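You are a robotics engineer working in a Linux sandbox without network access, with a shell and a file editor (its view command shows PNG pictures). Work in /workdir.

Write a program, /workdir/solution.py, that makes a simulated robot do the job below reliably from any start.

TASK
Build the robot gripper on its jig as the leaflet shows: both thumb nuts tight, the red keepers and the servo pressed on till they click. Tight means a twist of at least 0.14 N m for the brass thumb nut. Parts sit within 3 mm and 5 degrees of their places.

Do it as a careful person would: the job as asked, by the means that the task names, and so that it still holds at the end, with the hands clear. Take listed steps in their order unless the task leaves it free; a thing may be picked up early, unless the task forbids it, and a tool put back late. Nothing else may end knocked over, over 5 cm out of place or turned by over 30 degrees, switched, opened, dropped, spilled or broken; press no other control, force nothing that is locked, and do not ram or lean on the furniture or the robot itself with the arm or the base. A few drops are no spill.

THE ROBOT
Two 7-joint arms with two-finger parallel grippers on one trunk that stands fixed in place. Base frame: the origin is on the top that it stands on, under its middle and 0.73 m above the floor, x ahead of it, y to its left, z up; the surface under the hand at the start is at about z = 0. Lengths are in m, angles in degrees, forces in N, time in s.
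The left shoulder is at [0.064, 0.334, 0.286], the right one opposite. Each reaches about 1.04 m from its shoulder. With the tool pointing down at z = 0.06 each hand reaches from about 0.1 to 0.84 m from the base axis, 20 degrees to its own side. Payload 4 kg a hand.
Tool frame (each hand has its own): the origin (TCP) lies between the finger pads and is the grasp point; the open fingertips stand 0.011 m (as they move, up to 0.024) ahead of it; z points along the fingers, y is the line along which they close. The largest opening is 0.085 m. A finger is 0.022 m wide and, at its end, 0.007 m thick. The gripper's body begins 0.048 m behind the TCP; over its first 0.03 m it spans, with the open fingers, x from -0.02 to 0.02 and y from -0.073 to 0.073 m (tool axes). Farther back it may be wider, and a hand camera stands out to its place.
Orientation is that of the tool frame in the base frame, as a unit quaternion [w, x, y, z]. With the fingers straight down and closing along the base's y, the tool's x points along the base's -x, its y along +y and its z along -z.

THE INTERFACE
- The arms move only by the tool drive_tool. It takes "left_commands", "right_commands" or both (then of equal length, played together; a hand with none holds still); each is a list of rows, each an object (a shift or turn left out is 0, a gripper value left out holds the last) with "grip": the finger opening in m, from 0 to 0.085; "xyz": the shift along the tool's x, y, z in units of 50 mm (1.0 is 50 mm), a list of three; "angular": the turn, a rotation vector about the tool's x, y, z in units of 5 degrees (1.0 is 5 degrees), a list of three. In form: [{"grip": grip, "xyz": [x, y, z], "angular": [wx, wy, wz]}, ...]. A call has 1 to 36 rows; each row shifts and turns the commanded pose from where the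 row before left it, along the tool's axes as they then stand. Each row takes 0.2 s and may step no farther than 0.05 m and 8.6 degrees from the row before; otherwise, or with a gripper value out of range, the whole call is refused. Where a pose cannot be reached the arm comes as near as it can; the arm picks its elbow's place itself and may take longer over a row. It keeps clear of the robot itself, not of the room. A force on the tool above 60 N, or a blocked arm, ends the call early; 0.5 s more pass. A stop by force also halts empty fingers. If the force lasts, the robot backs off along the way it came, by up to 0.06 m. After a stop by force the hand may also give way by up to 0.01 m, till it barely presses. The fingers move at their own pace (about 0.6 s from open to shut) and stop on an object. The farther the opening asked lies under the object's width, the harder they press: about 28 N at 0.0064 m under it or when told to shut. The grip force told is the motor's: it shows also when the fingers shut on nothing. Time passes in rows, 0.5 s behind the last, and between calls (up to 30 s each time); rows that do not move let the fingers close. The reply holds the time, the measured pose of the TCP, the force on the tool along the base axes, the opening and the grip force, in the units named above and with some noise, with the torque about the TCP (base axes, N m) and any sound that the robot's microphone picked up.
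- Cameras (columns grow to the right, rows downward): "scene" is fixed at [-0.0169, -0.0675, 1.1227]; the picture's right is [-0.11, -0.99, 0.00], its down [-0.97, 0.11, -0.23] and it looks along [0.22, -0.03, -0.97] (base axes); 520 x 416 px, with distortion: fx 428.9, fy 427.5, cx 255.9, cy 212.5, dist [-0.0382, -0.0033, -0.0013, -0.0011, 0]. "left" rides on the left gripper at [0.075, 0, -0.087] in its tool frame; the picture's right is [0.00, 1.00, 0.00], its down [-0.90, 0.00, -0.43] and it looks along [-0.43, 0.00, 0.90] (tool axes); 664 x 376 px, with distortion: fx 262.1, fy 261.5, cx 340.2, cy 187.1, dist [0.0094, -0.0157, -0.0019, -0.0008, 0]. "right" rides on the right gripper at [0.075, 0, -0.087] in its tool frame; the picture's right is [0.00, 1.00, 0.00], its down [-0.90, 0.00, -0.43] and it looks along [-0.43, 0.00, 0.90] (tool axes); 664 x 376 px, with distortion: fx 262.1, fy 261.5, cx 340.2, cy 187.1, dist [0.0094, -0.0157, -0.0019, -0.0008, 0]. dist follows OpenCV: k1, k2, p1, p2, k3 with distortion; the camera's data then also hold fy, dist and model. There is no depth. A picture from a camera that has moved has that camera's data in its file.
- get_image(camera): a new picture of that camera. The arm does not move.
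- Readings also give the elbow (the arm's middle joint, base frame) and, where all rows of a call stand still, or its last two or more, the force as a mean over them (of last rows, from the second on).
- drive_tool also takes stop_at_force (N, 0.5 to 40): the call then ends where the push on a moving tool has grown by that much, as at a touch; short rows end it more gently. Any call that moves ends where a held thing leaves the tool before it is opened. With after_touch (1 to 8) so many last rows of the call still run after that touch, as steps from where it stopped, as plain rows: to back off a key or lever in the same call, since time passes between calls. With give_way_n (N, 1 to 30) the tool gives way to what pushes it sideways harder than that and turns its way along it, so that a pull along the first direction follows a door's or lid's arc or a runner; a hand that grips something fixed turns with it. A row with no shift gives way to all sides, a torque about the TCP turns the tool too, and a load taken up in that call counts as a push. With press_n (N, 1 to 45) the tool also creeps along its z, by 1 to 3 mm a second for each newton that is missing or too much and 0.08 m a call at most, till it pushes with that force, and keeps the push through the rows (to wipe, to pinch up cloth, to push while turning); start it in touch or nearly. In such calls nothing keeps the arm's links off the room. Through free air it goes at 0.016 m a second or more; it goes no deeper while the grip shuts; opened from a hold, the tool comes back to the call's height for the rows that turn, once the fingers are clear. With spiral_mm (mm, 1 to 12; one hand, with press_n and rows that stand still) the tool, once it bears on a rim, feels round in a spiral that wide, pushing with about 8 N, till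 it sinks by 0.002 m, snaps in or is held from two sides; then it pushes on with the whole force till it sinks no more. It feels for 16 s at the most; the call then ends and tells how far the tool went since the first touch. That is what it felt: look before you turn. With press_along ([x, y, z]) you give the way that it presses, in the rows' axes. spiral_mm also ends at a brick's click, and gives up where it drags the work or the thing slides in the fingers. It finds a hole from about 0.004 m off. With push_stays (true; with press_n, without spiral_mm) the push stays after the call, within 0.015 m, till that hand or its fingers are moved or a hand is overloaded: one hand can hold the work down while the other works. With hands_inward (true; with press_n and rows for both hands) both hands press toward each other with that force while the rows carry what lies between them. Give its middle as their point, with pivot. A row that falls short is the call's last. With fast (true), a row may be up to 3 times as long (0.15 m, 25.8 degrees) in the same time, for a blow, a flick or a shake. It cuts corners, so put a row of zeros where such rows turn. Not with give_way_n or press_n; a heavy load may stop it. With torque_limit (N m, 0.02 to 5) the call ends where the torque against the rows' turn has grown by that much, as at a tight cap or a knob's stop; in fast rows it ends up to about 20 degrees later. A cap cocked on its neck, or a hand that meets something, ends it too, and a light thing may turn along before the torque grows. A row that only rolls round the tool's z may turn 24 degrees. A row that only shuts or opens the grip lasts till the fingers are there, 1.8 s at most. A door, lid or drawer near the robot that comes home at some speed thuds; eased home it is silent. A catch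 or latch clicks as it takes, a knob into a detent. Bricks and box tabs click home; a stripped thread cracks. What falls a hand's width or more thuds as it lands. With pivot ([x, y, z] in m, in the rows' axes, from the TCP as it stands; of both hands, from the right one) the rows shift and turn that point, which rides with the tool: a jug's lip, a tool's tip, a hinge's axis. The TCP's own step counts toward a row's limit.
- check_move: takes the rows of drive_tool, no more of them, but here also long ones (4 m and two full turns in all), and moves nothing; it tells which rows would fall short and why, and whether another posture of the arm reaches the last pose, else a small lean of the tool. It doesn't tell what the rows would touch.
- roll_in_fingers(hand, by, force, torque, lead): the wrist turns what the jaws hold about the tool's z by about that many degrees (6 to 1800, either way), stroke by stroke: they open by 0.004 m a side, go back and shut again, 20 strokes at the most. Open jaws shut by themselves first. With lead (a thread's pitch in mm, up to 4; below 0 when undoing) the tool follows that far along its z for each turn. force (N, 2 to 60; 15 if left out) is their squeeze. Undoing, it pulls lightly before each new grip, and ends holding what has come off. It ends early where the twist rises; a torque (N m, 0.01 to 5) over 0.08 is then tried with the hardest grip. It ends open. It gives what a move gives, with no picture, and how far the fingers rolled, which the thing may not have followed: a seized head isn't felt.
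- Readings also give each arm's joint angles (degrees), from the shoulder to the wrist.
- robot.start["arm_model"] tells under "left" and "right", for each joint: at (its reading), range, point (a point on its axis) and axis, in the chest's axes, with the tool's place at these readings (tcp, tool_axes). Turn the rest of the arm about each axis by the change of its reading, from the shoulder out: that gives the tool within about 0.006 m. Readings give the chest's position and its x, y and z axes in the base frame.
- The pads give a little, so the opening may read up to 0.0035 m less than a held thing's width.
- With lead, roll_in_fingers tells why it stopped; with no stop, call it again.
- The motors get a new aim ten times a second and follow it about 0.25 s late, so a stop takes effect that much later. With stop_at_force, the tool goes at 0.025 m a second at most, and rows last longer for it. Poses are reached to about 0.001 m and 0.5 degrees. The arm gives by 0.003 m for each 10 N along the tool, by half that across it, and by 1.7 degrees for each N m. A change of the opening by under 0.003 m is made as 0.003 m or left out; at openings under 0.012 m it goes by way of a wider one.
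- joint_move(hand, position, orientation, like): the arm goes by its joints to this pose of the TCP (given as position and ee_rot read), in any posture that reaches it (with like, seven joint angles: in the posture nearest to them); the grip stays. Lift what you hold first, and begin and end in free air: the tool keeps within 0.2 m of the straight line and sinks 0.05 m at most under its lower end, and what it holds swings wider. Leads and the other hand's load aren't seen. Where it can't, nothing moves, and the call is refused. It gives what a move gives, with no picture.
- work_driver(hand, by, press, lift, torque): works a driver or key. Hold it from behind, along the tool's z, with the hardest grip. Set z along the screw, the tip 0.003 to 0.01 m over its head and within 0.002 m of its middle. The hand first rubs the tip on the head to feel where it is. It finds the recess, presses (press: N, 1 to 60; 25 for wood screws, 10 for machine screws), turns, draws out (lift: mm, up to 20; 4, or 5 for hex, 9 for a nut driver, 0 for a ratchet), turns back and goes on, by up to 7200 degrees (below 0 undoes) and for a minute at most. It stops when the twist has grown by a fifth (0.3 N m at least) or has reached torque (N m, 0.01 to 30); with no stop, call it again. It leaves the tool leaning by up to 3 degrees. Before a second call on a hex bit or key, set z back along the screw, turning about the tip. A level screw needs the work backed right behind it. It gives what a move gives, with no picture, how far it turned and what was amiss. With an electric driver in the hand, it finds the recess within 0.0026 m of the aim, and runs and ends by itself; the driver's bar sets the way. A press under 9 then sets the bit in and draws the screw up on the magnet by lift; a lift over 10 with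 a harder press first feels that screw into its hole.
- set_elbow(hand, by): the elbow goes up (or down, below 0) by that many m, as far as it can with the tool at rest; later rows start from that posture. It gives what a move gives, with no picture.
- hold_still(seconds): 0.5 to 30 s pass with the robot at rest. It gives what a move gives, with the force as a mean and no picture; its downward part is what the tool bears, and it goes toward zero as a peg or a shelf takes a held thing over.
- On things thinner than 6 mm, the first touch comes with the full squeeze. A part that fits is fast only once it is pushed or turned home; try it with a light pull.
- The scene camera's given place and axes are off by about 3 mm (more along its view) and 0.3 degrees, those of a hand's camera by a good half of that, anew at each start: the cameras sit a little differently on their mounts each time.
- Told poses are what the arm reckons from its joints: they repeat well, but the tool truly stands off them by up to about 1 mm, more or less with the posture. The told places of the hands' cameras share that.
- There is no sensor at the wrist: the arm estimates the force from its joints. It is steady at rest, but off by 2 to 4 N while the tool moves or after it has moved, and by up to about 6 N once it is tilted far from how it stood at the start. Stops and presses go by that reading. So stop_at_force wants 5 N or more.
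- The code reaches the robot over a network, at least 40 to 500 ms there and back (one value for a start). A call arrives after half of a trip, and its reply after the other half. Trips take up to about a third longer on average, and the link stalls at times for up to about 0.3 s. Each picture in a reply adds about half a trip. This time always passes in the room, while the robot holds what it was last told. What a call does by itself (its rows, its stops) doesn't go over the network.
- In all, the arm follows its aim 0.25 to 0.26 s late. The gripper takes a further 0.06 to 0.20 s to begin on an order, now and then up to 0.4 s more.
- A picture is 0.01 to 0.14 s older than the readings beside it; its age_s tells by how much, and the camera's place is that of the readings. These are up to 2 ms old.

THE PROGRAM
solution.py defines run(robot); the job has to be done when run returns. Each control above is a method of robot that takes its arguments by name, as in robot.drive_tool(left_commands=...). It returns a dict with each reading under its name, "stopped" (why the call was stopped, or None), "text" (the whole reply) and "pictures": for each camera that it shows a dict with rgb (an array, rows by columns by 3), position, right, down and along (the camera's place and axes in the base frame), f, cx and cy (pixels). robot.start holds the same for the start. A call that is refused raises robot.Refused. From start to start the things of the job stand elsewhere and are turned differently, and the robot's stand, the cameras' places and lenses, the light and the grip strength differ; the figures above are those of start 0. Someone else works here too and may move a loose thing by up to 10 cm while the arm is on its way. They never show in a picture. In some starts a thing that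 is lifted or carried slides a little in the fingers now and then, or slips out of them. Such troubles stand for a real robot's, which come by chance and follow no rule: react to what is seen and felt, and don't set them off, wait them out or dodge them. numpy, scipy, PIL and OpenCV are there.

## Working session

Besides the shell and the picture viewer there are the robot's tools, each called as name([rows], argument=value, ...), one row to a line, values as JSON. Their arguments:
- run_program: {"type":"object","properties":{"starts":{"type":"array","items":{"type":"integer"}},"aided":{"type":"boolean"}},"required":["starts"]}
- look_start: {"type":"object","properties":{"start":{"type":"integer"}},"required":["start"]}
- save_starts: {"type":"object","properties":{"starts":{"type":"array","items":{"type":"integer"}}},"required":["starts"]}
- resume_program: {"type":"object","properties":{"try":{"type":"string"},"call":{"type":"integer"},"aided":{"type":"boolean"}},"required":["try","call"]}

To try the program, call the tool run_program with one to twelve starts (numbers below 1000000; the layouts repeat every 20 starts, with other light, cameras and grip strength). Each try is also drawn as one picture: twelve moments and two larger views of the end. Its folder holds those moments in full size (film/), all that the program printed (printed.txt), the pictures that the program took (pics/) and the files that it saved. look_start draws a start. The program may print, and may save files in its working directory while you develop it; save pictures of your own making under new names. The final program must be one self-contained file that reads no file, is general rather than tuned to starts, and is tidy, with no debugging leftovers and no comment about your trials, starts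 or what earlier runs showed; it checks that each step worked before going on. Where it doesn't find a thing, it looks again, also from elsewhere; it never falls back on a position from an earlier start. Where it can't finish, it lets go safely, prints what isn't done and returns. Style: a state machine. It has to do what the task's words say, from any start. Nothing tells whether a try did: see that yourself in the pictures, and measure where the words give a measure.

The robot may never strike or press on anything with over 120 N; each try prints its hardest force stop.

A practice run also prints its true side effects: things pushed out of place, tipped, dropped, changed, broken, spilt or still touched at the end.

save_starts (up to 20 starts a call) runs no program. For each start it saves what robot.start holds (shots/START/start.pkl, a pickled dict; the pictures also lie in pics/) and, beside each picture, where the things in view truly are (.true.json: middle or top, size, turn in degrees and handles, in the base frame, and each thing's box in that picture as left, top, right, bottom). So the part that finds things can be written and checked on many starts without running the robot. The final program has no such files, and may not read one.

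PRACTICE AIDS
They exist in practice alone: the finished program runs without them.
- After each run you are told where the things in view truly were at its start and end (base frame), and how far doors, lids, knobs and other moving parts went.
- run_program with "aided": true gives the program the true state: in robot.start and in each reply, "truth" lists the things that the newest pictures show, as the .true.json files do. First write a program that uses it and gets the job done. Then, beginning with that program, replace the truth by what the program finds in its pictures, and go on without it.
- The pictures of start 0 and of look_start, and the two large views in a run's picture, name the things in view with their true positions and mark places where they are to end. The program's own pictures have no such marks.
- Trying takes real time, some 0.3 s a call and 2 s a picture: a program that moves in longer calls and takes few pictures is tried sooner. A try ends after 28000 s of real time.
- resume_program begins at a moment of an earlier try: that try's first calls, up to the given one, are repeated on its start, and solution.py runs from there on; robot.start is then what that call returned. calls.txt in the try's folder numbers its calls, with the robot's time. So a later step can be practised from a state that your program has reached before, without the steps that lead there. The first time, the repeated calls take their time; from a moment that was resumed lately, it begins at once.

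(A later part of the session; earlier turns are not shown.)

```bash
cd /workdir; cat src/i_machine.py
```

```text
# ---------------------------------------------------------------- the job, as a state machine

class Assembler:
    """Each state is a method that does one thing, checks it and returns the next state.

    survey -> choose -> approach -> grasp -> carry -> align -> insert -> inspect -> press or tighten -> choose
    A part that lies badly or in the way, or that is held badly, goes by put_aside and lay_down instead.
    A part that does not go home leads to reject, a lost part to search, and a move that goes wrong to recover.
    The end is always finish.
    """
    TWISTS = (0.22,) * 5 + (0.19,) * 2 + (0.165,) * 2
    MOST_ATTEMPTS, MOST_SURVEYS, MOST_TROUBLES, MOST_SECONDS = 30, 9, 30, 2700

    def __init__(self, robot):
        readings = dict(robot.start)
        self.arms = [Arm(robot, side, readings) for side in ("left", "right")]
        self.mishaps, self.refusals = (Interrupted, robot.Refused), (NoWay, robot.Refused)
        self.place = Workplace([arm.shoulder for arm in self.arms])
        self.planner = Planner(self.place, self.arms)
        self.arm, self.plan, self.load, self.goal = self.arms[0], None, None, np.eye(4)
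        self.surveys, self.troubles, self.attempts = 0, 0, collections.Counter()

    def run(self):
        state = self.choose
        while state:
            log('STATE', state.__name__)  # DEV
            try:
                state = state()
            except self.mishaps as trouble:
                print(f"Trouble in state '{state.__name__}': {trouble}")
                log('TROUBLE', trouble)  # DEV
                self.troubles += 1
                state = self.recover if self.troubles < self.MOST_TROUBLES else self.finish

    # ------------------------------------------------------------ what several states do

    def travel(self, arm, goal, opening=None):
        """Brings a hand to a pose, with the other arm out of the way."""
        other = self.arms[arm is self.arms[0]]
        if gap(other.tool, other.parking())[0] > 30:
            self.go(other, other.parking())
        self.go(arm, goal, opening)

    def go(self, arm, goal, opening=None):
        self.arm, load = arm, self.load if self.load and arm is self.plan.arm else None
        if load:
            load.pose = arm.tool @ inverse(self.plan.hold)
        routes = self.planner.routes(arm, goal, arm.opening if opening is None else opening, load)
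        for i, path in enumerate(itertools.islice(routes, 4)):
            if arm.can_follow(path) or (i == 0 and arm.raise_elbow() and arm.can_follow(path)):
                return arm.move(*path, step=25 if load else 49, opening=opening)
            log('CANNOT FOLLOW')  # DEV
        raise NoWay("the arm finds no way there")

    def straighten(self, arm):
        """Takes an empty hand up into free air and gives its arm the posture that all plans reckon with."""
        with contextlib.suppress(*self.refusals):
            log('STRAIGHTEN', arm.side, arm.read('joint angles'))  # DEV
            self.travel(arm, arm.poise(np.copysign(110, arm.wound())))
            arm.straighten()
            log('  now', arm.read('joint angles'), arm.contorted())  # DEV

    def views_from(self, stops):
        """Pictures from those of the stops that the arms can get to."""
        views = []
        for arm, tool, opening in stops:
            with contextlib.suppress(NoWay):
                self.travel(arm, tool, opening)
                views.append(arm.look())
        if not views:
            raise NoWay("there is no place to look from")
        return views

    def sees_load(self, view):
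        """Finds in a picture how the part lies between the jaws; tells whether it is seen there."""
        plan = self.plan
        expected = view.tool @ inverse(plan.hold)
        fit = held_fit(plan.part.kind, expected, view, self.place.screens(expected[:3, 3], [plan.part]))
        log_held(plan, fit, expected)  # DEV
        if not plan.arm.grips:
            raise Interrupted(f"the {plan.part.kind.name} has left the hand")
        if fit.score > 0.25:
            plan.part.pose, plan.hold = fit.pose, inverse(fit.pose) @ view.tool
        return fit.score > 0.25

    def let_go(self, play):
        plan = self.plan
        plan.part.pose, self.load = plan.arm.tool @ inverse(plan.hold), None
        plan.arm.grip(min(plan.width + 2 * play, WIDEST))
        plan.arm.move(backed(plan.arm.tool, 12), backed(plan.arm.tool, 45))

    # ------------------------------------------------------------ states: finding the next part

    def survey(self):
        """Sweeps both hand cameras over the table, along another line each time."""
        ahead, aside = ((340, 0), (280, 90), (380, -70))[self.surveys % 3]
        self.surveys += 1
        stops = []
        for arm in self.arms:
            for yaw, y in ((90, -80), (90, 170), (90, 420), (-90, 670), (-90, 420), (-90, 170)):
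                camera = pose((ahead, arm.sign * min(y + aside, 670), 320), tool_down(arm.sign * yaw))
                stops.append((arm, camera @ pose(-CAMERA_PLACE), WIDEST))
        views = self.views_from(stops)
        if self.place.jig.pose is None and not self.place.find_bench(views):
            return self.choose
        self.place.refresh(views)
        self.place.find_parts(views)
        return self.survey if self.place.missing() and self.surveys == 1 else self.choose

    def choose(self):
        """Takes the next step of the leaflet."""
        checkpoint(self)  # DEV
        part = self.place.next_part()
        self.attempts[part] += 1
        if part is None or self.attempts[part] > self.MOST_ATTEMPTS or self.arm.readings["clock"] > self.MOST_SECONDS:
            return self.finish
        for arm in filter(Arm.contorted, self.arms):
            self.straighten(arm)
        if any(other.just_lost for other in self.place.parts):
            return self.search
        if part.pose is None:
            return self.survey if self.surveys < self.MOST_SURVEYS else self.finish
        if part.mounted:
            return self.inspect
        self.plan = self.planner.plan_for(part)
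        if self.plan is None:
            log('NO PLAN', part.kind.name)  # DEV
            part.lose()
            return self.search
        return self.approach

    def search(self):
        """Looks round the place where a lost part was last seen, and then over the whole table."""
        part = next(part for part in self.place.parts if part.just_lost)
        part.just_lost = False
        views = self.views_from(self.planner.vantages(apply(part.former, part.shape.centre)))
        self.place.refresh(views)
        self.place.find_parts(views)
        log_part(part)  # DEV
        return self.survey if part.pose is None and self.surveys < self.MOST_SURVEYS else self.choose

    def approach(self):
        """Looks at the part from two places close by, and plans again on what that shows."""
        place, part, self.goal = self.place, self.plan.part, self.plan.pick
        log_plan(self.plan)  # DEV
        views = self.views_from(self.planner.lookouts(self.plan))
        place.refit(part, views)
        measured = part.pose is not None
        place.refresh(views, [part])
        place.find_parts(views)
        log_part(part)  # DEV
        wanted = place.next_part()
        self.plan = self.planner.plan_for(wanted) if measured and wanted.pose is not None else None
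        if self.plan is None or self.plan.part is not part:
            return self.choose
        distance, twist = gap(self.arm.tool, backed(self.plan.pick))
        return self.grasp if (distance < 45 and twist < 35) or self.attempts[wanted] % 3 == 0 else self.choose

    # ------------------------------------------------------------ states: handling it

    def grasp(self):
        """Lowers the open jaws round the part, shuts them, sees that they have it and lifts it."""
        plan = self.plan
        arm, self.goal = plan.arm, plan.pick
        log_plan(plan)  # DEV
        hover = backed(self.goal)
        if max(gap(arm.tool, hover)) > 10:
            self.travel(arm, hover)
        arm.move(hover, opening=plan.opening)
        if arm.feel(self.goal, 8) < 2:
            arm.clasp(plan.width)
            log('closed', arm.opening, plan.width, gap(arm.tool, self.goal), arm.read('gripper_force'))  # DEV
            plan.hold = inverse(plan.part.pose) @ arm.tool
            if arm.grips and -6 < arm.opening - plan.width < 3 and self.sees_load(arm.look()):
                self.load = plan.part
                if arm.feel(shifted(arm.tool, 14 * Z), 20, 7) < 4:
                    return self.carry if plan.mounting else self.put_aside
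                self.load = None
        log('GRASP FAILED', gap(arm.tool, self.goal))  # DEV
        self.planner.failures.append((arm, self.goal))
        arm.move(hover, step=23, opening=max(plan.opening, min(arm.opening + 6 * arm.grips, WIDEST)))
        return self.choose

    def carry(self):
        """Brings the part over its seat."""
        plan = self.plan
        self.goal = plan.target @ plan.hold
        self.travel(plan.arm, shifted(self.goal, (plan.part.kind.entry + 10) * Z))
        return self.align

    def put_aside(self):
        """Brings the part over a free spot on the table."""
        plan = self.plan
        for _, target in itertools.islice(self.planner.free_spots(plan), 15):
            plan.target, self.goal = target, target @ plan.hold
            with contextlib.suppress(NoWay):
                self.travel(plan.arm, shifted(self.goal, 25 * Z))
                return self.lay_down
        raise NoWay("there is no free spot on the table")

    def lay_down(self):
        """Sets the part on the table, lets it go and sees how it has come to rest."""
        plan, place = self.plan, self.place
        arm, part = plan.arm, plan.part
        self.sees_load(arm.look())
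        meant, landing = Body(part.shape, plan.target), Body(part.shape, self.goal @ inverse(plan.hold))
        if np.abs(landing.cloud - meant.cloud).max() > 6 and plan.misses < 5:
            plan.misses += 1
            return self.put_aside
        arm.feel(shifted(self.goal, (meant.cloud[:, 2].min() - landing.cloud[:, 2].min()) * Z), 6, 4)
        self.let_go(8)
        part.places_left.append(plan.origin)
        place.refit(part, self.views_from(self.planner.lookouts(plan)[-1:]))
        log_part(part)  # DEV
        return self.choose

    # ------------------------------------------------------------ states: mounting it

    def align(self):
        """Lines the part up over its pins, by one picture that shows both."""
        plan, place = self.plan, self.place
        arm, entry = plan.arm, plan.part.kind.entry
        for _ in range(4):
            view = arm.look()
            if not (self.sees_load(view) and self.planner.can_mount(plan)):
                break
            self.goal = place.jig_in(view) @ inverse(place.jig.pose) @ plan.target @ plan.hold
            self.goal = aim_error(self)  # DEV
            hover = shifted(self.goal, (entry + 10) * Z)
            if max(gap(arm.tool, hover)) < 4:
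                arm.settle(shifted(self.goal, (entry + 2.5) * Z))
                return self.insert
            arm.move(hover, step=20)
        return self.put_aside

    def insert(self):
        """Lowers the part over its pins, feeling round for them if it does not go down at once.

        A nut that slips down its stud without catching the thread is upside down.
        """
        plan = self.plan
        arm, kind = plan.arm, plan.part.kind
        for hand in self.arms:
            hand.clicked = False
        rise = arm.feel(shifted(self.goal, -3 * Z), 8, 4) - 3
        log('short', kind.name, rise, arm.tool[:3, 3] - self.goal[:3, 3], gap(arm.tool, self.goal)[1], arm.read('force'))  # DEV
        if rise > kind.standing + SEATED:
            arm.push(8, [{}] * 3, spiral_mm=4)
            log('SPIRAL', arm.tool[:3, 3] - self.goal[:3, 3], gap(arm.tool, self.goal)[1], arm.read('force'))  # DEV
            rise = arm.tool[2, 3] - self.goal[2, 3]
        plan.misses += rise > kind.standing + SEATED
        if kind.round and rise < 1:
            plan.hold, plan.part.tried, plan.misses = kind.reversal @ plan.hold, True, 3
        elif rise < kind.standing + SEATED or (plan.misses > 1 and rise < kind.entry - 4):
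            plan.part.mounted = True
            self.let_go(RELEASE_GAP)
            return self.inspect
        log('MISS')  # DEV
        arm.move(shifted(arm.tool, (kind.entry + 10 - rise) * Z), step=8)
        return self.align if plan.misses < 3 else self.put_aside

    def inspect(self):
        """Sees in a picture, or else in two, whether the part sits on its pins and how high."""
        place, part = self.place, self.place.next_part()
        arm, tool = self.planner.overhead(part)
        self.goal, views = tool, self.views_from([(arm, tool, WIDEST)])
        seat = place.jig_in(views[0]) @ part.seat
        if not place.refit_seated(part, seat, views[0]):
            place.refit(part, self.views_from([(arm, tool @ pose((0, y, -15)), WIDEST) for y in (-50, 50, 0)]))
            log('SECOND LOOK', part.rise_over(seat)); log_part(part)  # DEV
        rise = part.rise_over(seat)
        part.mounted, part.driven = rise < part.kind.standing + SEATED, part.driven and rise < SEATED
        if not part.mounted:
            return self.choose
        part.pose, self.goal = place.jig.pose @ part.seat, pose(apply(seat, part.shape.centre * [1, 1, 0]), tool[:3, :3])
        part.fixed = part.driven or part.kind.fixing == "set"
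        return self.choose if part.fixed else self.tighten if part.kind.round else self.press

    def press(self):
        """Pushes the part home with the shut fingertips, till it clicks or is felt to have sunk."""
        arm, part = self.arm, self.place.next_part()
        home = shifted(self.goal, (part.shape.high[2] + fingertip(0)) * Z)

        def touch():
            arm.move(shifted(home, 9 * Z), step=20, opening=0)
            return arm.feel(shifted(home, -6 * Z), 6, 4)

        height = touch()
        for force in (32, 44):
            if not part.fixed:
                arm.push(force, [{}] * 10)
                log('pressed', height - 6, arm.tool[:3, 3] - home[:3, 3])  # DEV
                part.fixed = any(hand.clicked for hand in self.arms) or height - touch() > 1
        arm.move(shifted(home, 30 * Z), step=20)
        return self.choose if part.fixed else self.reject

    def reject(self):
        """A part that sits on its pins but does not go home is the wrong way round, and has to come off again."""
        part = self.place.next_part()
        part.pose, part.mounted, part.tried = part.pose @ part.kind.reversal, False, True
        return self.choose

    def tighten(self):
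        """Runs the nut down its stud, with the fingertips just over the servo's pocket, till it is twice found tight."""
        arm, part = self.arm, self.place.next_part()
        grip, tight = shifted(self.goal, (8.7 + fingertip(20)) * Z), []
        arm.move(shifted(grip, 22 * Z), step=20, opening=30)
        arm.settle(shifted(grip, 16 * Z))
        for twist in self.TWISTS:
            if part.driven or arm.opening < 15 or arm.feel(pose(grip[:3, 3], arm.tool[:3, :3]), 8) > 3:
                break
            reply = arm.call("roll_in_fingers", hand=arm.side, by=720, torque=twist, lead=0.2)
            tight.append("torque" in str(reply["stopped"]))
            part.driven = tight[-2:] == [True, True]
            log('rolled', arm.tool[:3, 3] - grip[:3, 3], angle(arm.tool[:3, 2], -Z), arm.opening, arm.read('force'), arm.read('moment'), nut_truth(arm, part))  # DEV
        arm.move(shifted(arm.tool, 30 * Z), step=20, opening=30 if arm.grips else None)
        return self.reject if tight == [False] * len(self.TWISTS) else self.choose

    # ------------------------------------------------------------ states: trouble and the end

    def recover(self):
        """Finds out whether the hand still has its part, and lifts it clear."""
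        arm = self.arm
        arm.drive([{}, {}])
        if self.load and not self.plan.arm.grips:
            self.load.pose = self.plan.arm.tool @ inverse(self.plan.hold)
            self.load.lose()
            self.load = None
        else:
            self.planner.failures.append((arm, self.goal))
        if arm.grips and not self.load:
            arm.grip(min(arm.opening + 8, WIDEST))
        if arm.tool[2, 3] < 105:
            arm.feel(pose((*arm.tool[:2, 3], 110), arm.tool[:3, :3]), 20)
        return self.put_aside if self.load else self.choose

    def finish(self):
        """Sets down what is still held, takes both hands clear and tells what is not done."""
        if self.load:
            with contextlib.suppress(*self.mishaps):
                arm = self.plan.arm
                arm.feel(pose((*arm.tool[:2, 3], 20), arm.tool[:3, :3]), 6)
                self.let_go(RELEASE_GAP)
        for arm in self.arms:
            with contextlib.suppress(*self.mishaps):
                self.go(arm, arm.parking())
        undone = [part.kind.name for part in self.place.parts if not part.fixed]
        print("Not done: " + ", ".join(undone) if undone else "The gripper is built.")


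def run(robot):
    Assembler(robot).run()
```

```bash
cd /workdir; cat src/h_planner.py
```

```text
# ---------------------------------------------------------------- planning

RELEASE_GAP = 2.5
CROWDED = 70
TOO_DEAR = 100
FIRM_BITE, FAIR_BITE, SCANT_BITE = 4.5, 3.0, 0.7
APPROACH_GAPS = ((6.0, 0.0), (3.5, 1.0), (2.2, 4.0))


def backed(tool, by=60):
    """A pose drawn back along the fingers; the hand comes and goes that way."""
    return tool @ pose((0, 0, -by))


class Hold:
    """A way to have a part between the jaws: the tool's pose in the part's frame, fingertips at the grip."""

    def __init__(self, kind, point, y, z, cost):
        self.kind, self.cost, self.tips = kind, cost, pose(point, np.column_stack([np.cross(y, z), y, z]))

    def contact(self):
        """The width between the pads, its middle, and the depth from which both pads touch."""
        shape = self.kind.shape
        x, y, z = apply(inverse(self.tips), np.vstack([shape.face_points, shape.points])).T
        between = (np.abs(x) < 11) & (np.abs(y) < WIDEST / 2) & (z < 4) & (z > -34)
        y, z = y[between], z[between]
        return np.ptp(y), (y.max() + y.min()) / 2, max(z[y > y.max() - 0.5].min(), z[y < y.min() + 0.5].min())

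    @property
    def width(self):
        return self.contact[0]

    def tool(self, depth=0.0):
        return self.tips @ pose((0, self.contact[1], depth - fingertip(min(self.width, WIDEST))))

    def room(self, frame, play, cloud):
        """How deep the fingers can go round the part at this pose, with this play on each side."""
        if self.width + 2 * play > WIDEST:
            return -np.inf
        boxes = gripper_boxes(self.width + 2 * play, self.width + 1)
        return min(headroom(frame @ self.tool(), padded(boxes, 1.3), cloud),
                   headroom(shifted(frame @ self.tool(), 500 * Z), boxes, apply(frame, self.kind.shape.cloud) + 500 * Z))


def square_holds(kind):
    """Holds from above with the pads flat on the part, fit for mounting it."""
    for point, line, cost in kind.grips:
        for y, pitch in itertools.product((line, -line), (0,) if kind.round else (0, -10, 10, -20, 20)):
            if cost < 5:
                yield Hold(kind, point, y, turn(y, pitch) @ -Z, cost + abs(pitch) / 4)


def any_holds(kind, up):
    """Holds of all sorts on a part that lies with `up` upward, good enough for moving it."""
    for point, line, cost in kind.grips:
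        for y in (line, -line):
            slope, x = 90 - angle(y, up), unit(np.cross(y, up))
            rises = {slope if abs(slope - rise) < 6 else rise for rise in (slope, 0, -12, 12)} if abs(slope) < 55 else ()
            for rise, pitch, aside in itertools.product(rises, range(-60, 61, 10), (0, -6, 6)):
                closing = turn(x, rise - slope) @ y
                z = turn(closing, pitch) @ turn(x, rise) @ -up
                yield Hold(kind, point + aside * np.cross(closing, z), closing, z,
                           cost + abs(pitch) / 15 + abs(slope - rise) / 5 + abs(aside) / 8)


class Plan:
    """Which arm takes a part how, and the pose that the part is to get."""

    def __init__(self, arm, part, hold, depth, play, target, mounting, cost):
        self.arm, self.part, self.target, self.mounting, self.cost = arm, part, target, mounting, cost
        self.hold, self.width, self.opening = hold.tool(depth), hold.width, hold.width + 2 * play
        self.origin, self.misses = part.pose, 0

    @property
    def pick(self):
        return self.part.pose @ self.hold


class Planner:
    """Finds holds, free places and paths that keep the hand clear of everything."""

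    def __init__(self, place, arms):
        self.place, self.arms, self.failures = place, arms, []

    def burden(self, arm, tool):
        """The cost of an arm's pose; it grows near the rest of the robot and where things have gone wrong before."""
        cost = arm.strain(tool) / 2
        if np.isfinite(cost):
            cost += arm.strain(backed(tool)) / 2
            wrist = apply(tool, (0, 0, -arm.HAND))[:2]
            cost += max(0, 260 - np.hypot(*wrist), 290 - np.hypot(*(wrist - arm.shoulder[:2] * [1, -1]))) / 15
            cost += 4 * sum(other is arm and np.linalg.norm((tool - failed)[:3, 3]) < 12 and gap(tool, failed)[1] < 14
                            for other, failed in self.failures)
        return cost

    def effort(self, arm, tool):
        """The cost of bringing an arm to a pose."""
        cost = self.burden(arm, tool)
        if np.isfinite(cost):
            cost += gap(arm.tool, tool)[0] / 400 + abs(arm.roll(tool) - arm.roll(arm.tool)) / 150
        return cost

    def plan_for(self, part):
        """A plan to mount a part, or else to move it, or what is in its way, to a free spot."""
        place = self.place
        seated = Body(part.shape, place.jig.pose @ part.seat)
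        plan = next(filter(None, map(self.moving, place.neighbours(seated, 24, part))), None)
        if plan is None and not place.neighbours(seated, 3, part):
            plan = self.mounting(part)
        if plan is None:
            crowd = place.neighbours(seated, CROWDED, part) + place.neighbours(part, CROWDED, part)
            culprits = (other for other in crowd if self.mounting(part, [other]))
            plans = itertools.chain(map(self.moving, itertools.chain(culprits, [part], crowd)),
                                    (self.moving(other, SCANT_BITE) for other in [part] + crowd),
                                    map(self.moving, place.neighbours(seated, 2 * CROWDED, part)))
            plan = next(filter(None, plans), None)
        return plan

    @staticmethod
    def bites(hold, frame, cloud, most, least):
        """The cost, depth and play of each way to take a part such that the pads overlap it by `least` or more."""
        for play, cost in APPROACH_GAPS:
            depth = min(most, hold.room(frame, play, cloud))
            if depth >= hold.contact[2] + least:
                yield cost + 1.2 * max(0, hold.contact[2] + 7 - depth), depth, play
                if depth >= most:
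                    break

    def seat_room(self, part, hold, seat, cloud):
        turns = part.kind.likenesses[:12:2] if part.kind.round else [np.eye(4)]
        play = 4.5 if part.kind.round else RELEASE_GAP
        return min(hold.room(seat @ spin, play, cloud) for spin in turns)

    def can_mount(self, plan):
        """Whether the hand finds room at the seat with the part as it now lies between the jaws."""
        tool, boxes = plan.target @ plan.hold, gripper_boxes(plan.width + 2 * RELEASE_GAP, plan.width)
        room = headroom(tool, padded(boxes, -0.5), self.place.cloud([plan.part], tool[:3, 3]))
        log('  room', room, plan.arm.strain(tool))  # DEV
        return room > -1 and angle(tool[:3, 2], -Z) < 35

    def mounting(self, part, but=()):
        """A plan that takes a part straight to its seat, or None."""
        place, kind = self.place, part.kind
        seat = place.jig.pose @ part.seat
        here, there = place.cloud([part, *but], part.centre), place.cloud([part, *but], seat[:3, 3])
        options, best = [], None
        for hold, arm in itertools.product(square_holds(kind), self.arms):
            pick = part.pose @ hold.tool()
            cost = hold.cost + self.effort(arm, pick) if pick[2, 2] < -0.75 else np.inf
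            targets = [seat @ likeness for likeness in kind.likenesses if likeness[2, 2] > 0 and cost < np.inf]
            options += [(cost + self.burden(arm, target @ hold.tool()) * 2
                         + abs(arm.roll(target @ hold.tool()) - (60 if kind.round else arm.roll(pick))) / 150,
                         hold, arm, target) for target in targets]
        for cost, hold, arm, target in sorted(options, key=lambda option: option[0])[:200]:
            if cost >= (best.cost if best else 14):
                break
            most = min(8, hold.tips[2, 3] - 1.2, self.seat_room(part, hold, target, there))
            for extra, depth, play in self.bites(hold, part.pose, here, most, FIRM_BITE):
                if cost + extra < (best.cost if best else 14):
                    best = Plan(arm, part, hold, depth, play, target, True, cost + extra)
        return best

    def moving(self, part, bite=FAIR_BITE):
        """A plan that lays a part down on a free spot, nearer to upright if that can be done, or None."""
        options = sorted(((hold.cost + self.laying(part.kind, hold.tool(hold.contact[2] + bite), hold.width)[0], hold)
                          for hold in any_holds(part.kind, part.pose[2, :3])), key=lambda option: option[0])
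        plans = list(filter(None, (self.taking(arm, part, options, bite) for arm in self.arms)))
        for plan in plans:
            cost, plan.target = next(self.free_spots(plan), (np.inf, None))
            plan.cost += cost
        return min((plan for plan in plans if plan.cost < np.inf), key=lambda plan: plan.cost, default=None)

    def taking(self, arm, part, options, bite):
        """The best plan of one arm among these holds, which come in the order of their least possible costs."""
        here, best, limit = self.place.cloud([part], part.centre), None, TOO_DEAR
        for least, hold in options:
            effort = self.effort(arm, part.pose @ hold.tool()) if least < limit else np.inf
            for extra, depth, play in self.bites(hold, part.pose, here, 4, bite) if least + effort < limit else ():
                for less in (0, 1.5, 3):
                    cost = (hold.cost + effort + extra + 1.2 * less
                            + self.laying(part.kind, hold.tool(depth - less), hold.width)[0])
                    if cost < limit and depth - less >= hold.contact[2] + bite:
                        best, limit = Plan(arm, part, hold, depth - less, play, None, False, cost), cost
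        return best

    @staticmethod
    def laying(kind, hold, width):
        """The cost and the pose, over the origin, at which a part so held is best let go on the table."""
        boxes = padded(gripper_boxes(min(width + 2 * RELEASE_GAP, WIDEST), min(width, WIDEST)), 1)
        hand, back, options = apply(hold, box_corners(boxes)).reshape(-1, 3), -hold[:3, 2], []
        for up in (up for up in kind.stands if up @ back > -1e-6):
            slant = angle(up, back)
            leans = np.arange(0, min(slant, np.abs(up) @ (0, min(45 - kind.lean, 12), kind.lean)) + 1e-3, 3)
            tops = (np.outer(np.cos(np.radians(leans)), up)
                    + np.outer(np.sin(np.radians(leans)), unit(back - up * (up @ back))))
            lowest = (kind.shape.corners @ tops.T).min(0)
            falls = np.maximum(0.3, lowest - (hand @ tops.T).min(0))
            costs = (angle(up, Z) / 3 + leans / 8 + ((slant - leans) / 30) ** 2
                     + np.where(falls <= 2.5, falls, TOO_DEAR + 4 * falls))
            options += zip(costs, tops, falls - lowest)
        cost, top, height = min(options, key=lambda option: option[0])
        return cost, pose(np.append(-lying(top)[:2] @ kind.shape.centre, height), lying(top))

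    def sequel(self, part, frame, elbow_room):
        """The cost of taking a part up again that is left on its side or end; the hand has to come from its top."""
        if abs(frame[2, 2]) > 0.5:
            return 0.0
        centre, back = apply(frame, part.shape.centre), unit(frame[:3, 2] + Z)
        cost = min(self.burden(arm, arm.with_roll(centre, -back, 0)) for arm in self.arms)
        return min(2 * cost + max(0, 120 - elbow_room[self.place.table.cells(centre + 200 * back)]) / 10, 12)

    def free_spots(self, plan):
        """Poses for a part on the bare table with their costs, the handiest first and no two alike."""
        place, table = self.place, self.place.table
        arm, part, hold, width = plan.arm, plan.part, plan.hold, plan.width
        lay = self.laying(part.kind, hold, width)[1]
        cloud, free = place.cloud([part]), table.bare.copy()
        free[table.cells(cloud)] = False
        clearance, elbow_room = ndimage.distance_transform_edt(free) * table.CELL, table.distances(cloud[cloud[:, 2] > 70])
        wanted = place.next_part()
        if wanted is not part and wanted.pose is not None:
            needed = np.vstack([wanted.cloud, apply(place.jig.pose @ wanted.seat, wanted.shape.cloud)])
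            clearance = np.minimum(clearance, table.distances(needed) + 10 - CROWDED)
        spots = thinned(table.spots, 12)
        seat = apply(place.jig.pose @ part.seat, part.shape.centre)
        spots = spots[arm.handy(spots, 260) & (elbow_room[table.cells(spots)] > 100)]
        handy = np.any([other.handy(spots, 175) & other.handy(seat, 190) for other in self.arms], axis=0)
        shared = np.all([other.handy(spots, 175) for other in self.arms], axis=0) & (wanted is not part)
        drawbacks = (np.linalg.norm(spots - part.centre, axis=1) / 150 + np.linalg.norm(spots - seat, axis=1) / 400
                     + 15 * ~handy + 1.5 * shared + np.maximum(170 - elbow_room[table.cells(spots)], 0) / 30)
        for left in part.places_left + [plan.origin] * (tilt(lay) > tilt(plan.origin) - 45):
            drawbacks += np.maximum(100 - np.linalg.norm(spots - apply(left, part.shape.centre), axis=1), 0) / 15
        footprint, options = thinned(apply(lay, part.shape.cloud) * [1, 1, 0], 6), []
        for yaw in range(0, 360, 15):
            frame = flat_pose(0, 0, 0, yaw) @ lay
            room = clearance[table.cells(spots[:, None] + footprint @ turn(Z, yaw).T)].min(1)
            costs = drawbacks + gap(frame, part.pose)[1] / 90 + np.maximum(30 - room, 0) / 6
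            order = np.argsort(costs + 99 * (room < 16))[:np.sum(room >= 16)]
            for i in order[np.sort(np.unique(np.round(spots[order] / 48), axis=0, return_index=True)[1])][:80]:
                target = shifted(frame, spots[i])
                cost = costs[i] + 2 * self.burden(arm, target @ hold)
                if cost < np.inf:
                    options.append((cost + self.sequel(part, target, elbow_room), target))
        boxes, offered = gripper_boxes(min(width + 16, WIDEST), width), []
        for cost, target in sorted(options, key=lambda option: option[0]):
            lifted = shifted(target @ hold, 500 * Z)
            if (all(max(gap(target, other)) > 55 for other in offered)
                    and headroom(lifted, padded(boxes, 4), cloud + 500 * Z) > 0
                    and headroom(lifted, padded(boxes, 20), cloud[cloud[:, 2] > 70] + 500 * Z) > 0):
                offered.append(target)
                yield cost, target

    def lookouts(self, plan):
        """Two stops (arm, pose and opening of the jaws) from which to see a part; the last is over its grip."""
        cloud, hover = self.place.cloud(near=plan.part.centre), backed(plan.pick)

        def clear(tool, opening):
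            return headroom(tool, padded(gripper_boxes(opening), 6), cloud) > 8 and plan.arm.strain(tool) < 4

        opening = WIDEST if clear(hover, WIDEST) else plan.opening
        asides = sorted((hover @ pose((0, y, -20)) for y in (-65, 65)), key=lambda tool: gap(tool, plan.arm.tool)[0])
        asides += [hover @ pose((-60, 0, -30)), backed(hover)]
        tools = [tool for tool in asides if clear(tool, opening)][:1] + [hover]
        return [(plan.arm, tool, opening) for tool in tools]

    def vantages(self, point):
        """Three stops of one arm, well apart, that look down on a point and what lies round it."""
        cloud, boxes, options, stops = self.place.cloud(), padded(gripper_boxes(WIDEST), 12), [], []
        for yaw, back, aside in itertools.product(range(0, 360, 30), range(-70, 171, 80), range(-120, 121, 60)):
            tool = pose((*point[:2], 170), tool_down(yaw)) @ pose((back, aside, 0))
            options += [(self.effort(arm, tool) + np.hypot(back - 10, aside) / 60, arm, tool) for arm in self.arms]
        for cost, arm, tool in sorted(options, key=lambda option: option[0]):
            if (cost < np.inf and len(stops) < 3 and headroom(tool, boxes, cloud) > 20
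                    and all(arm is other and gap(tool, taken)[0] > 70 for other, taken, _ in stops)):
                stops.append((arm, tool, WIDEST))
        return stops

    def overhead(self, part):
        """The handiest arm and pose with the fingers straight down over a mounted part."""
        seat = self.place.jig.pose @ part.seat
        position = apply(seat, part.shape.centre * [1, 1, 0]) + (part.shape.high[2] + 46) * Z
        yaws = bearing(seat[:3, 0]) + np.arange(0, 360, 15 if part.kind.round else 90)
        options = [(arm, pose(position, tool_down(yaw))) for arm in self.arms for yaw in yaws]
        return min(options, key=lambda option: self.effort(*option))

    def routes(self, arm, goal, opening, load):
        """Clear paths to a pose for the hand and the part in it, the lowest and most direct first, no two alike."""
        start, cloud = arm.tool, self.place.cloud([load])
        boxes = gripper_boxes(max(opening, arm.opening), min(opening, arm.opening))
        if load:
            corners = apply(inverse(start) @ load.pose, load.shape.corners)
            boxes = np.vstack([boxes, [[corners.min(0), corners.max(0)]]])
        cloud = np.vstack([thinned(cloud[cloud[:, 2] < 14], 9), cloud[cloud[:, 2] >= 14]])
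        low = (0, 45, 55, 65, 80) if load or gap(start, goal)[0] < 100 else ()
        lowest = dict.fromkeys(itertools.product((False, True), repeat=2), 0)
        arc = functools.lru_cache(functools.partial(arm.arc, start, goal))
        options = itertools.product(low + (95, 115, 140, 180, 230, 280), lowest)
        for height, tucks in sorted(options, key=lambda option: option[0] + 100 * sum(option[1])):
            poses = [shifted(tool, (max(0, height - tool[2, 3]) - 4) * Z) for tool in arc(16, tucks)]
            margins = [min(1 + 2 * min(i, len(poses) - 1 - i), 9) for i in range(len(poses))]
            if height >= lowest[tucks] and all(headroom(tool, padded(boxes, margin), cloud) > 0
                                               for tool, margin in zip(poses, margins)):
                path = [shifted(tool, max(0, height - tool[2, 3]) * Z) for tool in arc(47, tucks)]
                yield path[int(start[2, 3] >= height):] + [goal] * int(goal[2, 3] < height)
                lowest[tucks] = max(height + 60, 140)
```

```bash
cd /workdir; cat src/c0_gripper.py src/c2_kinds.py; sed -n 1,110p src/e_search.py
```

```text
# ---------------------------------------------------------------- the robot's hand

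TINTS = ("green", "red", "orange", "yellow", "brass", "blue", "white", "bright", "black", "grey", "metal")
CAMERA_PLACE = np.array([75.0, 0.0, -87.0])
WIDEST = 85.0
FINGER_BOXES = 9


def fingertip(opening):
    """How far the fingertips stand ahead of the TCP: they swing on links as the jaws close."""
    return float(np.sqrt(57.5 ** 2 - (opening / 2 - 5.5) ** 2) - 33)


def gripper_boxes(opening, closing_to=None):
    """The hand as boxes in the tool frame; with `closing_to`, the fingers sweep to that opening."""
    outer = opening / 2
    inner = outer if closing_to is None else closing_to / 2
    tip = fingertip(2 * inner)
    finger = [((-11, inner, tip - 7), (11, outer + 7, tip)),
              ((-11.5, inner, tip - 38), (11.5, outer + 12.5, tip - 6)),
              ((-15, inner - 3, tip - 56), (15, outer + 32, tip - 36)),
              ((-20, inner - 5, -98), (20, 63 + outer / 4, tip - 50))]
    boxes = []
    for low, high in finger:
        boxes += [(low, high), ((low[0], -high[1], low[2]), (high[0], -low[1], high[2]))]
    boxes += [((-20, -40, -98), (20, 40, -48)), ((-40, -40, -330), (40, 40, -98)),
              ((38, -16, -125), (101, 16, -79)), ((-58, -18, -119), (-28, 18, -79)),
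              ((30, -48, -166), (82, 48, -139))]
    return np.array(boxes, float)


def box_corners(boxes):
    return np.where(np.array(list(itertools.product((0, 1), repeat=3))), boxes[:, 1:], boxes[:, :1])


def padded(boxes, margin):
    """The hand's boxes with a margin round them, a wider one behind the fingers."""
    margins = np.full((len(boxes), 1, 3), float(margin))
    margins[6:] += 3
    margins[:4, :, 2] *= 0.75
    return boxes + margins * [[-1], [1]]


def headroom(tool, boxes, cloud):
    """How far the boxes can go on along the tool's z before they meet the cloud or the table."""
    room = apply(tool, box_corners(boxes))[..., 2].min() / max(-tool[2, 2], 0.05)
    x, y, z = apply(inverse(tool), cloud).T
    low, high = boxes[:, 0].min(0), boxes[:, 1].max(0)
    near = (x > low[0]) & (x < high[0]) & (y > low[1]) & (y < high[1]) & (z > low[2])
    x, y, z = x[near], y[near], z[near]
    for low, high in boxes:
        room = min(room, z[(x > low[0]) & (x < high[0]) & (y > low[1]) & (y < high[1])].min(initial=1e9) - high[2])
    return room


class Kind:
    """A sort of part: its shape, the marks that give it away, and how it may lie and be held.

    A mark is the colour of a patch and its radius.
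    A grip is a point, the line along which the jaws close there, and a cost.
    `entry` is how far above its seat the part first meets a pin, and `standing` how far above it
    the part comes to rest before it is pressed or screwed home. It fits its seat in so many `ways`.
    The `reversal`, half a turn about `flip`, is easily overlooked in a picture. A key is a small feature
    that gives it away; on a `plain` part nothing does, since its top and underside look alike.
    It may be found with any of its `ups` upward, and set down with any of its `stands` upward.
    """

    def __init__(self, name, solids, marks, grips, entry, ways=1, fixing="set", key=None, flip=X, stands=(Y, -Y)):
        self.name, self.shape, self.grips, self.entry, self.fixing = name, Shape(solids), grips, entry, fixing
        self.marks, self.key = {TINTS.index(tint): radius for tint, radius in marks.items()}, key
        self.round, self.standing = fixing == "screw", {"set": 0.0, "press": 1.5, "screw": 6.0}[fixing]
        self.likenesses, self.plain = [flat_pose(0, 0, 0, 360 * i / ways) for i in range(ways)], ways == 2
        self.reversal = turned(np.eye(4), turn(flip, 180), (solids[0].z0 + solids[0].z1) / 2 * Z)
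        self.stands = [Z, -Z, *stands]
        self.ups = [Z, Y, -Z, -Y][:2 if self.plain else 3 if self.round else 4] + [up for up in stands if up[0]]
        self.lean = bearing((self.shape.high - self.shape.low)[::-1]) / 2

    def facing(self, frame, direction=Z):
        """Of the poses that look just like this one, the one whose top comes nearest to a direction."""
        return frame @ self.reversal if self.plain and frame[:3, 2] @ direction < 0 else frame


def across(y, z, places, yaw=90, cost=0.0):
    """Grips along a part; the farther from the first place, the dearer."""
    return [(np.array([x, y, z], float), turn(Z, yaw) @ X, cost + abs(x - places[0]) / 8) for x in places]


def flatwise(y, z, places):
    """Grips on the top and the underside, for a part that lies on its side."""
    return [(point, Z, cost) for point, _, cost in across(y, z, places, cost=6)]


def leaflet_steps():
    """The parts in the order of the leaflet, each with its seat in the jig's frame."""
    palm = Kind("palm plate", palm_solids(), {"bright": 78, "white": 78}, across(0, 6, (0, -15, 15, -30, 30)), 8)
    link = Kind("orange link", bar_solids(CRANK, 6.25, "orange"), {"orange": 32},
                across(0, 4.5, (0, -7, 7, -14, 14, -21, 21, -28, 28)) + across(0, 4.5, [0], 0, 6)
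                + flatwise(0, 4.5, (0, -15, 15)), 17.5, 2)
    keeper = Kind("red keeper", bar_solids(PIN_SPAN, 7.5, "red"), {"red": 25},
                  across(0, 4.5, (0, -6, 6, -12, 12, -18, 18)) + across(0, 4.5, [0], 0, 6)
                  + flatwise(0, 4.5, (0, -12, 12)), 8.5, 2, "press")
    stub = Kind("wrist stub", stub_solids(), {"white": 45, "metal": 64},
                across(0, 4.75, (-48, -37, -60, -25, -104)) + flatwise(0, 4.75, (-58, -45, -30)), 30,
                key=Shape(stub_solids()[-2:], spacing=0.7), stands=[X])
    cover = Kind("cover plate", cover_solids(), {"bright": 78, "white": 78},
                 across(0, 4, (-24, -37, -50)) + across(3.4, 4, [23], cost=2), 20.5)
    nut = Kind("thumb nut", nut_solids(), {"brass": 15},
               [across(0, 8.5, [0], yaw)[0] for yaw in range(0, 180, 15)] + flatwise(0, 7, [0]),
               12.5, 24, "screw", Shape([Solid(circle(0, 0, 7), 0, 3.2, "brass")], spacing=0.7))
    servo = Kind("servo", servo_solids(), {"black": 32, "blue": 20, "white": 15},
                 across(0, 26, (0, -8, 8)) + across(0, 25, [0], 0, 6) + flatwise(0, 18, [-6]), 7.5,
                 fixing="press", key=Shape(servo_solids()[-1:], spacing=0.7), flip=Z, stands=(Y, -Y, X, -X))
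    fingers, gears = {}, {}
    for side, tint, teeth, first in ((-1, "blue", 6, 88.85), (1, "yellow", 5, 170)):
        grips = (across(-1.3 * side, 6, [43], 90 - 5 * side) + across(0, 6, [17], cost=3)
                 + across(0, 21, [PIN_SPAN / 2], 0, 8) + flatwise(-1.3 * side, 6, [47]))
        fingers[side] = Kind(f"{tint}-dot finger", finger_solids(side, tint), {"bright": 56, "white": 56}, grips, 8)
        gears[side] = Kind(f"{tint} gear arm", gear_solids(teeth, first, tint, side > 0), {tint: 40},
                           across(0, 4.5, (27, 33, 40, 48)) + across(0, 4.5, [19], 0, 8) + flatwise(0, 4.5, (0, 27)), 17.5)
    return ([(palm, flat_pose(PALM_X, 0, 0, 0))]
            + [(fingers[side], finger_seat(side)) for side in (-1, 1)]
            + [(link, flat_pose(PALM_X + 50, 9 * side, 12, side * CRANK_YAW) @ pose((CRANK / 2, 0, 0)))
               for side in (-1, 1)]
            + [(gears[side], flat_pose(PALM_X + 22, 16 * side, 12, side * CRANK_YAW)) for side in (-1, 1)]
            + [(stub, flat_pose(PALM_X, 0, 12, 0))]
            + [(keeper, finger_seat(side) @ pose((PIN_SPAN / 2, 0, 21))) for side in (-1, 1)]
            + [(cover, flat_pose(PALM_X, 0, 21.5, 0))]
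            + [(nut, flat_pose(PALM_X + x, y, 29.5, 0)) for x, y in STUDS]
            + [(servo, flat_pose(PALM_X + 22, 6, 29.5, 90))])


class Body:
    """A thing in the room, with its pose where that is known."""

    def __init__(self, shape, frame=None):
        self.shape, self.pose = shape, frame

    @property
    def cloud(self):
        return apply(self.pose, self.shape.cloud)

    @property
    def centre(self):
        return apply(self.pose, self.shape.centre)


class Part(Body):
    """A part of the kit: `mounted` on its pins, `driven` home by a click or a twist, `fixed` once that is seen.

    If it was `tried` on its pins and did not go home, it is known which way round it is, till it gets lost.
    """

    def __init__(self, kind, seat):
        super().__init__(kind.shape)
        self.kind, self.seat, self.former, self.places_left = kind, seat, None, []
        self.mounted = self.driven = self.fixed = self.tried = self.just_lost = False

    def lose(self):
        self.former, self.pose, self.tried, self.just_lost = self.pose, None, False, True

    def found_at(self, frame):
        """Takes on a measured pose. Where that leaves open which face is the top, it has toppled the way it went."""
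        former = self.former if self.pose is None else self.pose
        top, way = former[:3, 2], apply(frame, self.shape.centre) - apply(former, self.shape.centre)
        self.pose = self.kind.facing(frame, top + 0.5 * np.cross(unit(np.cross(Z, way)), top))
        self.just_lost = False

    def rise_over(self, seat):
        """How high the part stands over a seat; infinite unless it is in line with it."""
        if self.pose is None:
            return np.inf
        offset = self.centre - apply(seat, self.shape.centre)
        twists = [gap(self.pose @ likeness, seat)[1] for likeness in self.kind.likenesses]
        twist = tilt(self.pose) if self.kind.round else min(twists)
        return offset[2] if np.hypot(*offset[:2]) < 3 and twist < 5 else np.inf


# ---------------------------------------------------------------- finding things

class TableMap:
    """A map of where any of the views shows the bare green table."""
    CELL, CORNER, SIZE = 4.0, np.array([-100.0, -1000.0]), (250, 500)

    def __init__(self, views):
        cells = np.mgrid[:self.SIZE[0], :self.SIZE[1]].reshape(2, -1).T
        points = np.insert(self.CORNER + cells * self.CELL, 2, 4, 1)
        green = np.full(len(points), -1.0)
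        for view in views:
            seen = view.shows(points)
            green[seen] = np.maximum(green[seen], view.tint_at(TINTS.index("green"), view.project(points[seen])))
        self.covered = np.where(green < 0, 0, 1 - 2 * green).reshape(self.SIZE).astype(np.float32)
        self.bare = ndimage.binary_opening(self.covered < -0.5, iterations=2)
        self.spots = points[self.bare.ravel()] * [1, 1, 0]

    def cells(self, points):
        cells = np.round((points[..., :2] - self.CORNER) / self.CELL).astype(int)
        return tuple(np.moveaxis(np.clip(cells, 0, np.subtract(self.SIZE, 1)), -1, 0))

    def distances(self, points):
        """How far each cell lies from the nearest of these points, as seen from above."""
        free = np.ones(self.SIZE, bool)
        free[self.cells(points)] = False
        return ndimage.distance_transform_edt(free) * self.CELL

    def walls(self):
        """The bounds of the free space: the table's far edge, and a hand's width past its ends and the parked hands."""
        far, ends = self.spots[:, 0].max(), np.append(self.spots[:, 1], (-640, 600))
        right, left = ends.min() - 130, ends.max() + 130
        outlines = [rectangle(far - 10, far, right, left)] + [rectangle(-250, far, y, y + 10) for y in (right - 10, left)]
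        return Body(Shape([Solid(outline, 0, 600, "grey") for outline in outlines], 10, 25), np.eye(4))

    def drawn(self, outlines, frame, corner, size):
        mask = np.zeros(size, np.uint8)
        for outline in outlines:
            cells = (apply(frame, np.insert(outline, 2, 0, 1))[:, :2] - corner) / self.CELL
            cv2.fillPoly(mask, [np.round(cells[:, ::-1]).astype(np.int32)], 1)
        return mask

    def locate(self, outlines):
        """The pose at which these outlines cover the table with green all round them."""
        half = int(np.linalg.norm(np.vstack(outlines), axis=1).max() / self.CELL) + 8
        best = (0.0, None)
        for yaw in range(0, 360, 3):
            inside = self.drawn(outlines, flat_pose(0, 0, 0, yaw), -half * self.CELL, (2 * half + 1,) * 2)
            ring = cv2.dilate(inside, np.ones((9, 9))) - inside
            scores = cv2.filter2D(self.covered, -1, inside / inside.sum() - ring / ring.sum(),
                                  borderType=cv2.BORDER_CONSTANT)
            if scores.max() > best[0]:
                x, y = self.CORNER + self.CELL * np.array(np.unravel_index(scores.argmax(), self.SIZE))
                best = (scores.max(), flat_pose(x, y, 0, yaw))
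        if best[0] < 1.0:
            return None
        self.covered[self.drawn(outlines, best[1], self.CORNER, self.SIZE) > 0] = 0
        return best[1]


def calibrate(jig, views, others=()):
    """Finds how each camera sits on its mount, such that all views agree on one level jig."""
    hands = list({view.hand.side: view.hand for view in views}.values())
    fits = [Fit(jig.shape, jig.pose, [view], others, (4, 4, 4, 1, 1, 1), most=1500) for view in views]
    fits = [fit for fit in fits if fit.edges > 0.35 and fit.in_sight > 0.25]
    arm_play = np.diag(np.square([0.4, 0.4, 0.4, 0.1, 0.1, 0.1]))
    weights = [np.linalg.cholesky(np.linalg.inv(np.linalg.inv(fit.certainty) + arm_play)).T for fit in fits]

    def unpack(values):
        errors = [pose(v[:3], turn(v[3:], np.linalg.norm(v[3:]))) for v in values[3:].reshape(-1, 6)]
        return jig.pose @ flat_pose(values[0], values[1], 0, values[2]), errors

    def misfit(values):
        frame, errors = unpack(values)
        terms = [values[:3] / 20, values[3:] / np.tile([3, 3, 3, 0.25, 0.25, 0.25], len(hands))]
        for fit, weight in zip(fits, weights):
            view = fit.views[0]
            seen = view.told @ errors[hands.index(view.hand)] @ inverse(view.eye) @ fit.pose
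            terms.append(weight @ np.append(seen[:3, 3] - frame[:3, 3], turn_vector(seen[:3, :3] @ frame[:3, :3].T)))
        return np.concatenate(terms)

    jig.pose, errors = unpack(least_squares(misfit, np.zeros(3 + 6 * len(hands))).x)
    for hand, error in zip(hands, errors):
        hand.camera_error = error
    return len(fits)


def blobs(kind, view, unexplained):
    """The patches of a kind's colour in a view, each as how odd its size is, the view, its middle and radius."""
    for tint, usual in kind.marks.items():
        mask = ((view.maps[tint] > 127) & unexplained).astype(np.uint8)
        _, _, stats, middles = cv2.connectedComponentsWithStats(cv2.morphologyEx(mask, cv2.MORPH_OPEN, None))
        for (_, _, width, height, area), middle in zip(stats[1:], view.on_level(middles, 15)[1:]):
            scale = view.scale_at(middle)
            radius = np.hypot(width, height) / 2 / scale
            if area / scale ** 2 > 50 + kind.shape.radius and radius < 160 and scale > 0.5:
                yield abs(np.log(radius / usual)), view, middle, radius


def template(shape, frame, view):
    """Probes for a shape at a pose: the layer of the search maps, the pixel and the weight of each."""
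    eye = apply(inverse(frame), view.eye[:3, 3])
    edges, faces = slice(0, 260), slice(0, 90)
    rays = eye - shape.points[edges]
    first, second = np.sum(shape.first[edges] * rays, 1) > 0, np.sum(shape.second[edges] * rays, 1) > 0
    rim = np.flatnonzero(first != (second & ~shape.paint[edges]))
    front = np.flatnonzero(np.sum(shape.face_normals[faces] * unit(eye - shape.face_points[faces]), 1) > 0.5)
    points = np.vstack([shape.points[rim], shape.points[rim] + shape.steps[rim], shape.face_points[front]])
    start, end, inside = np.split(view.project(apply(frame, points)), [len(rim), 2 * len(rim)])
```

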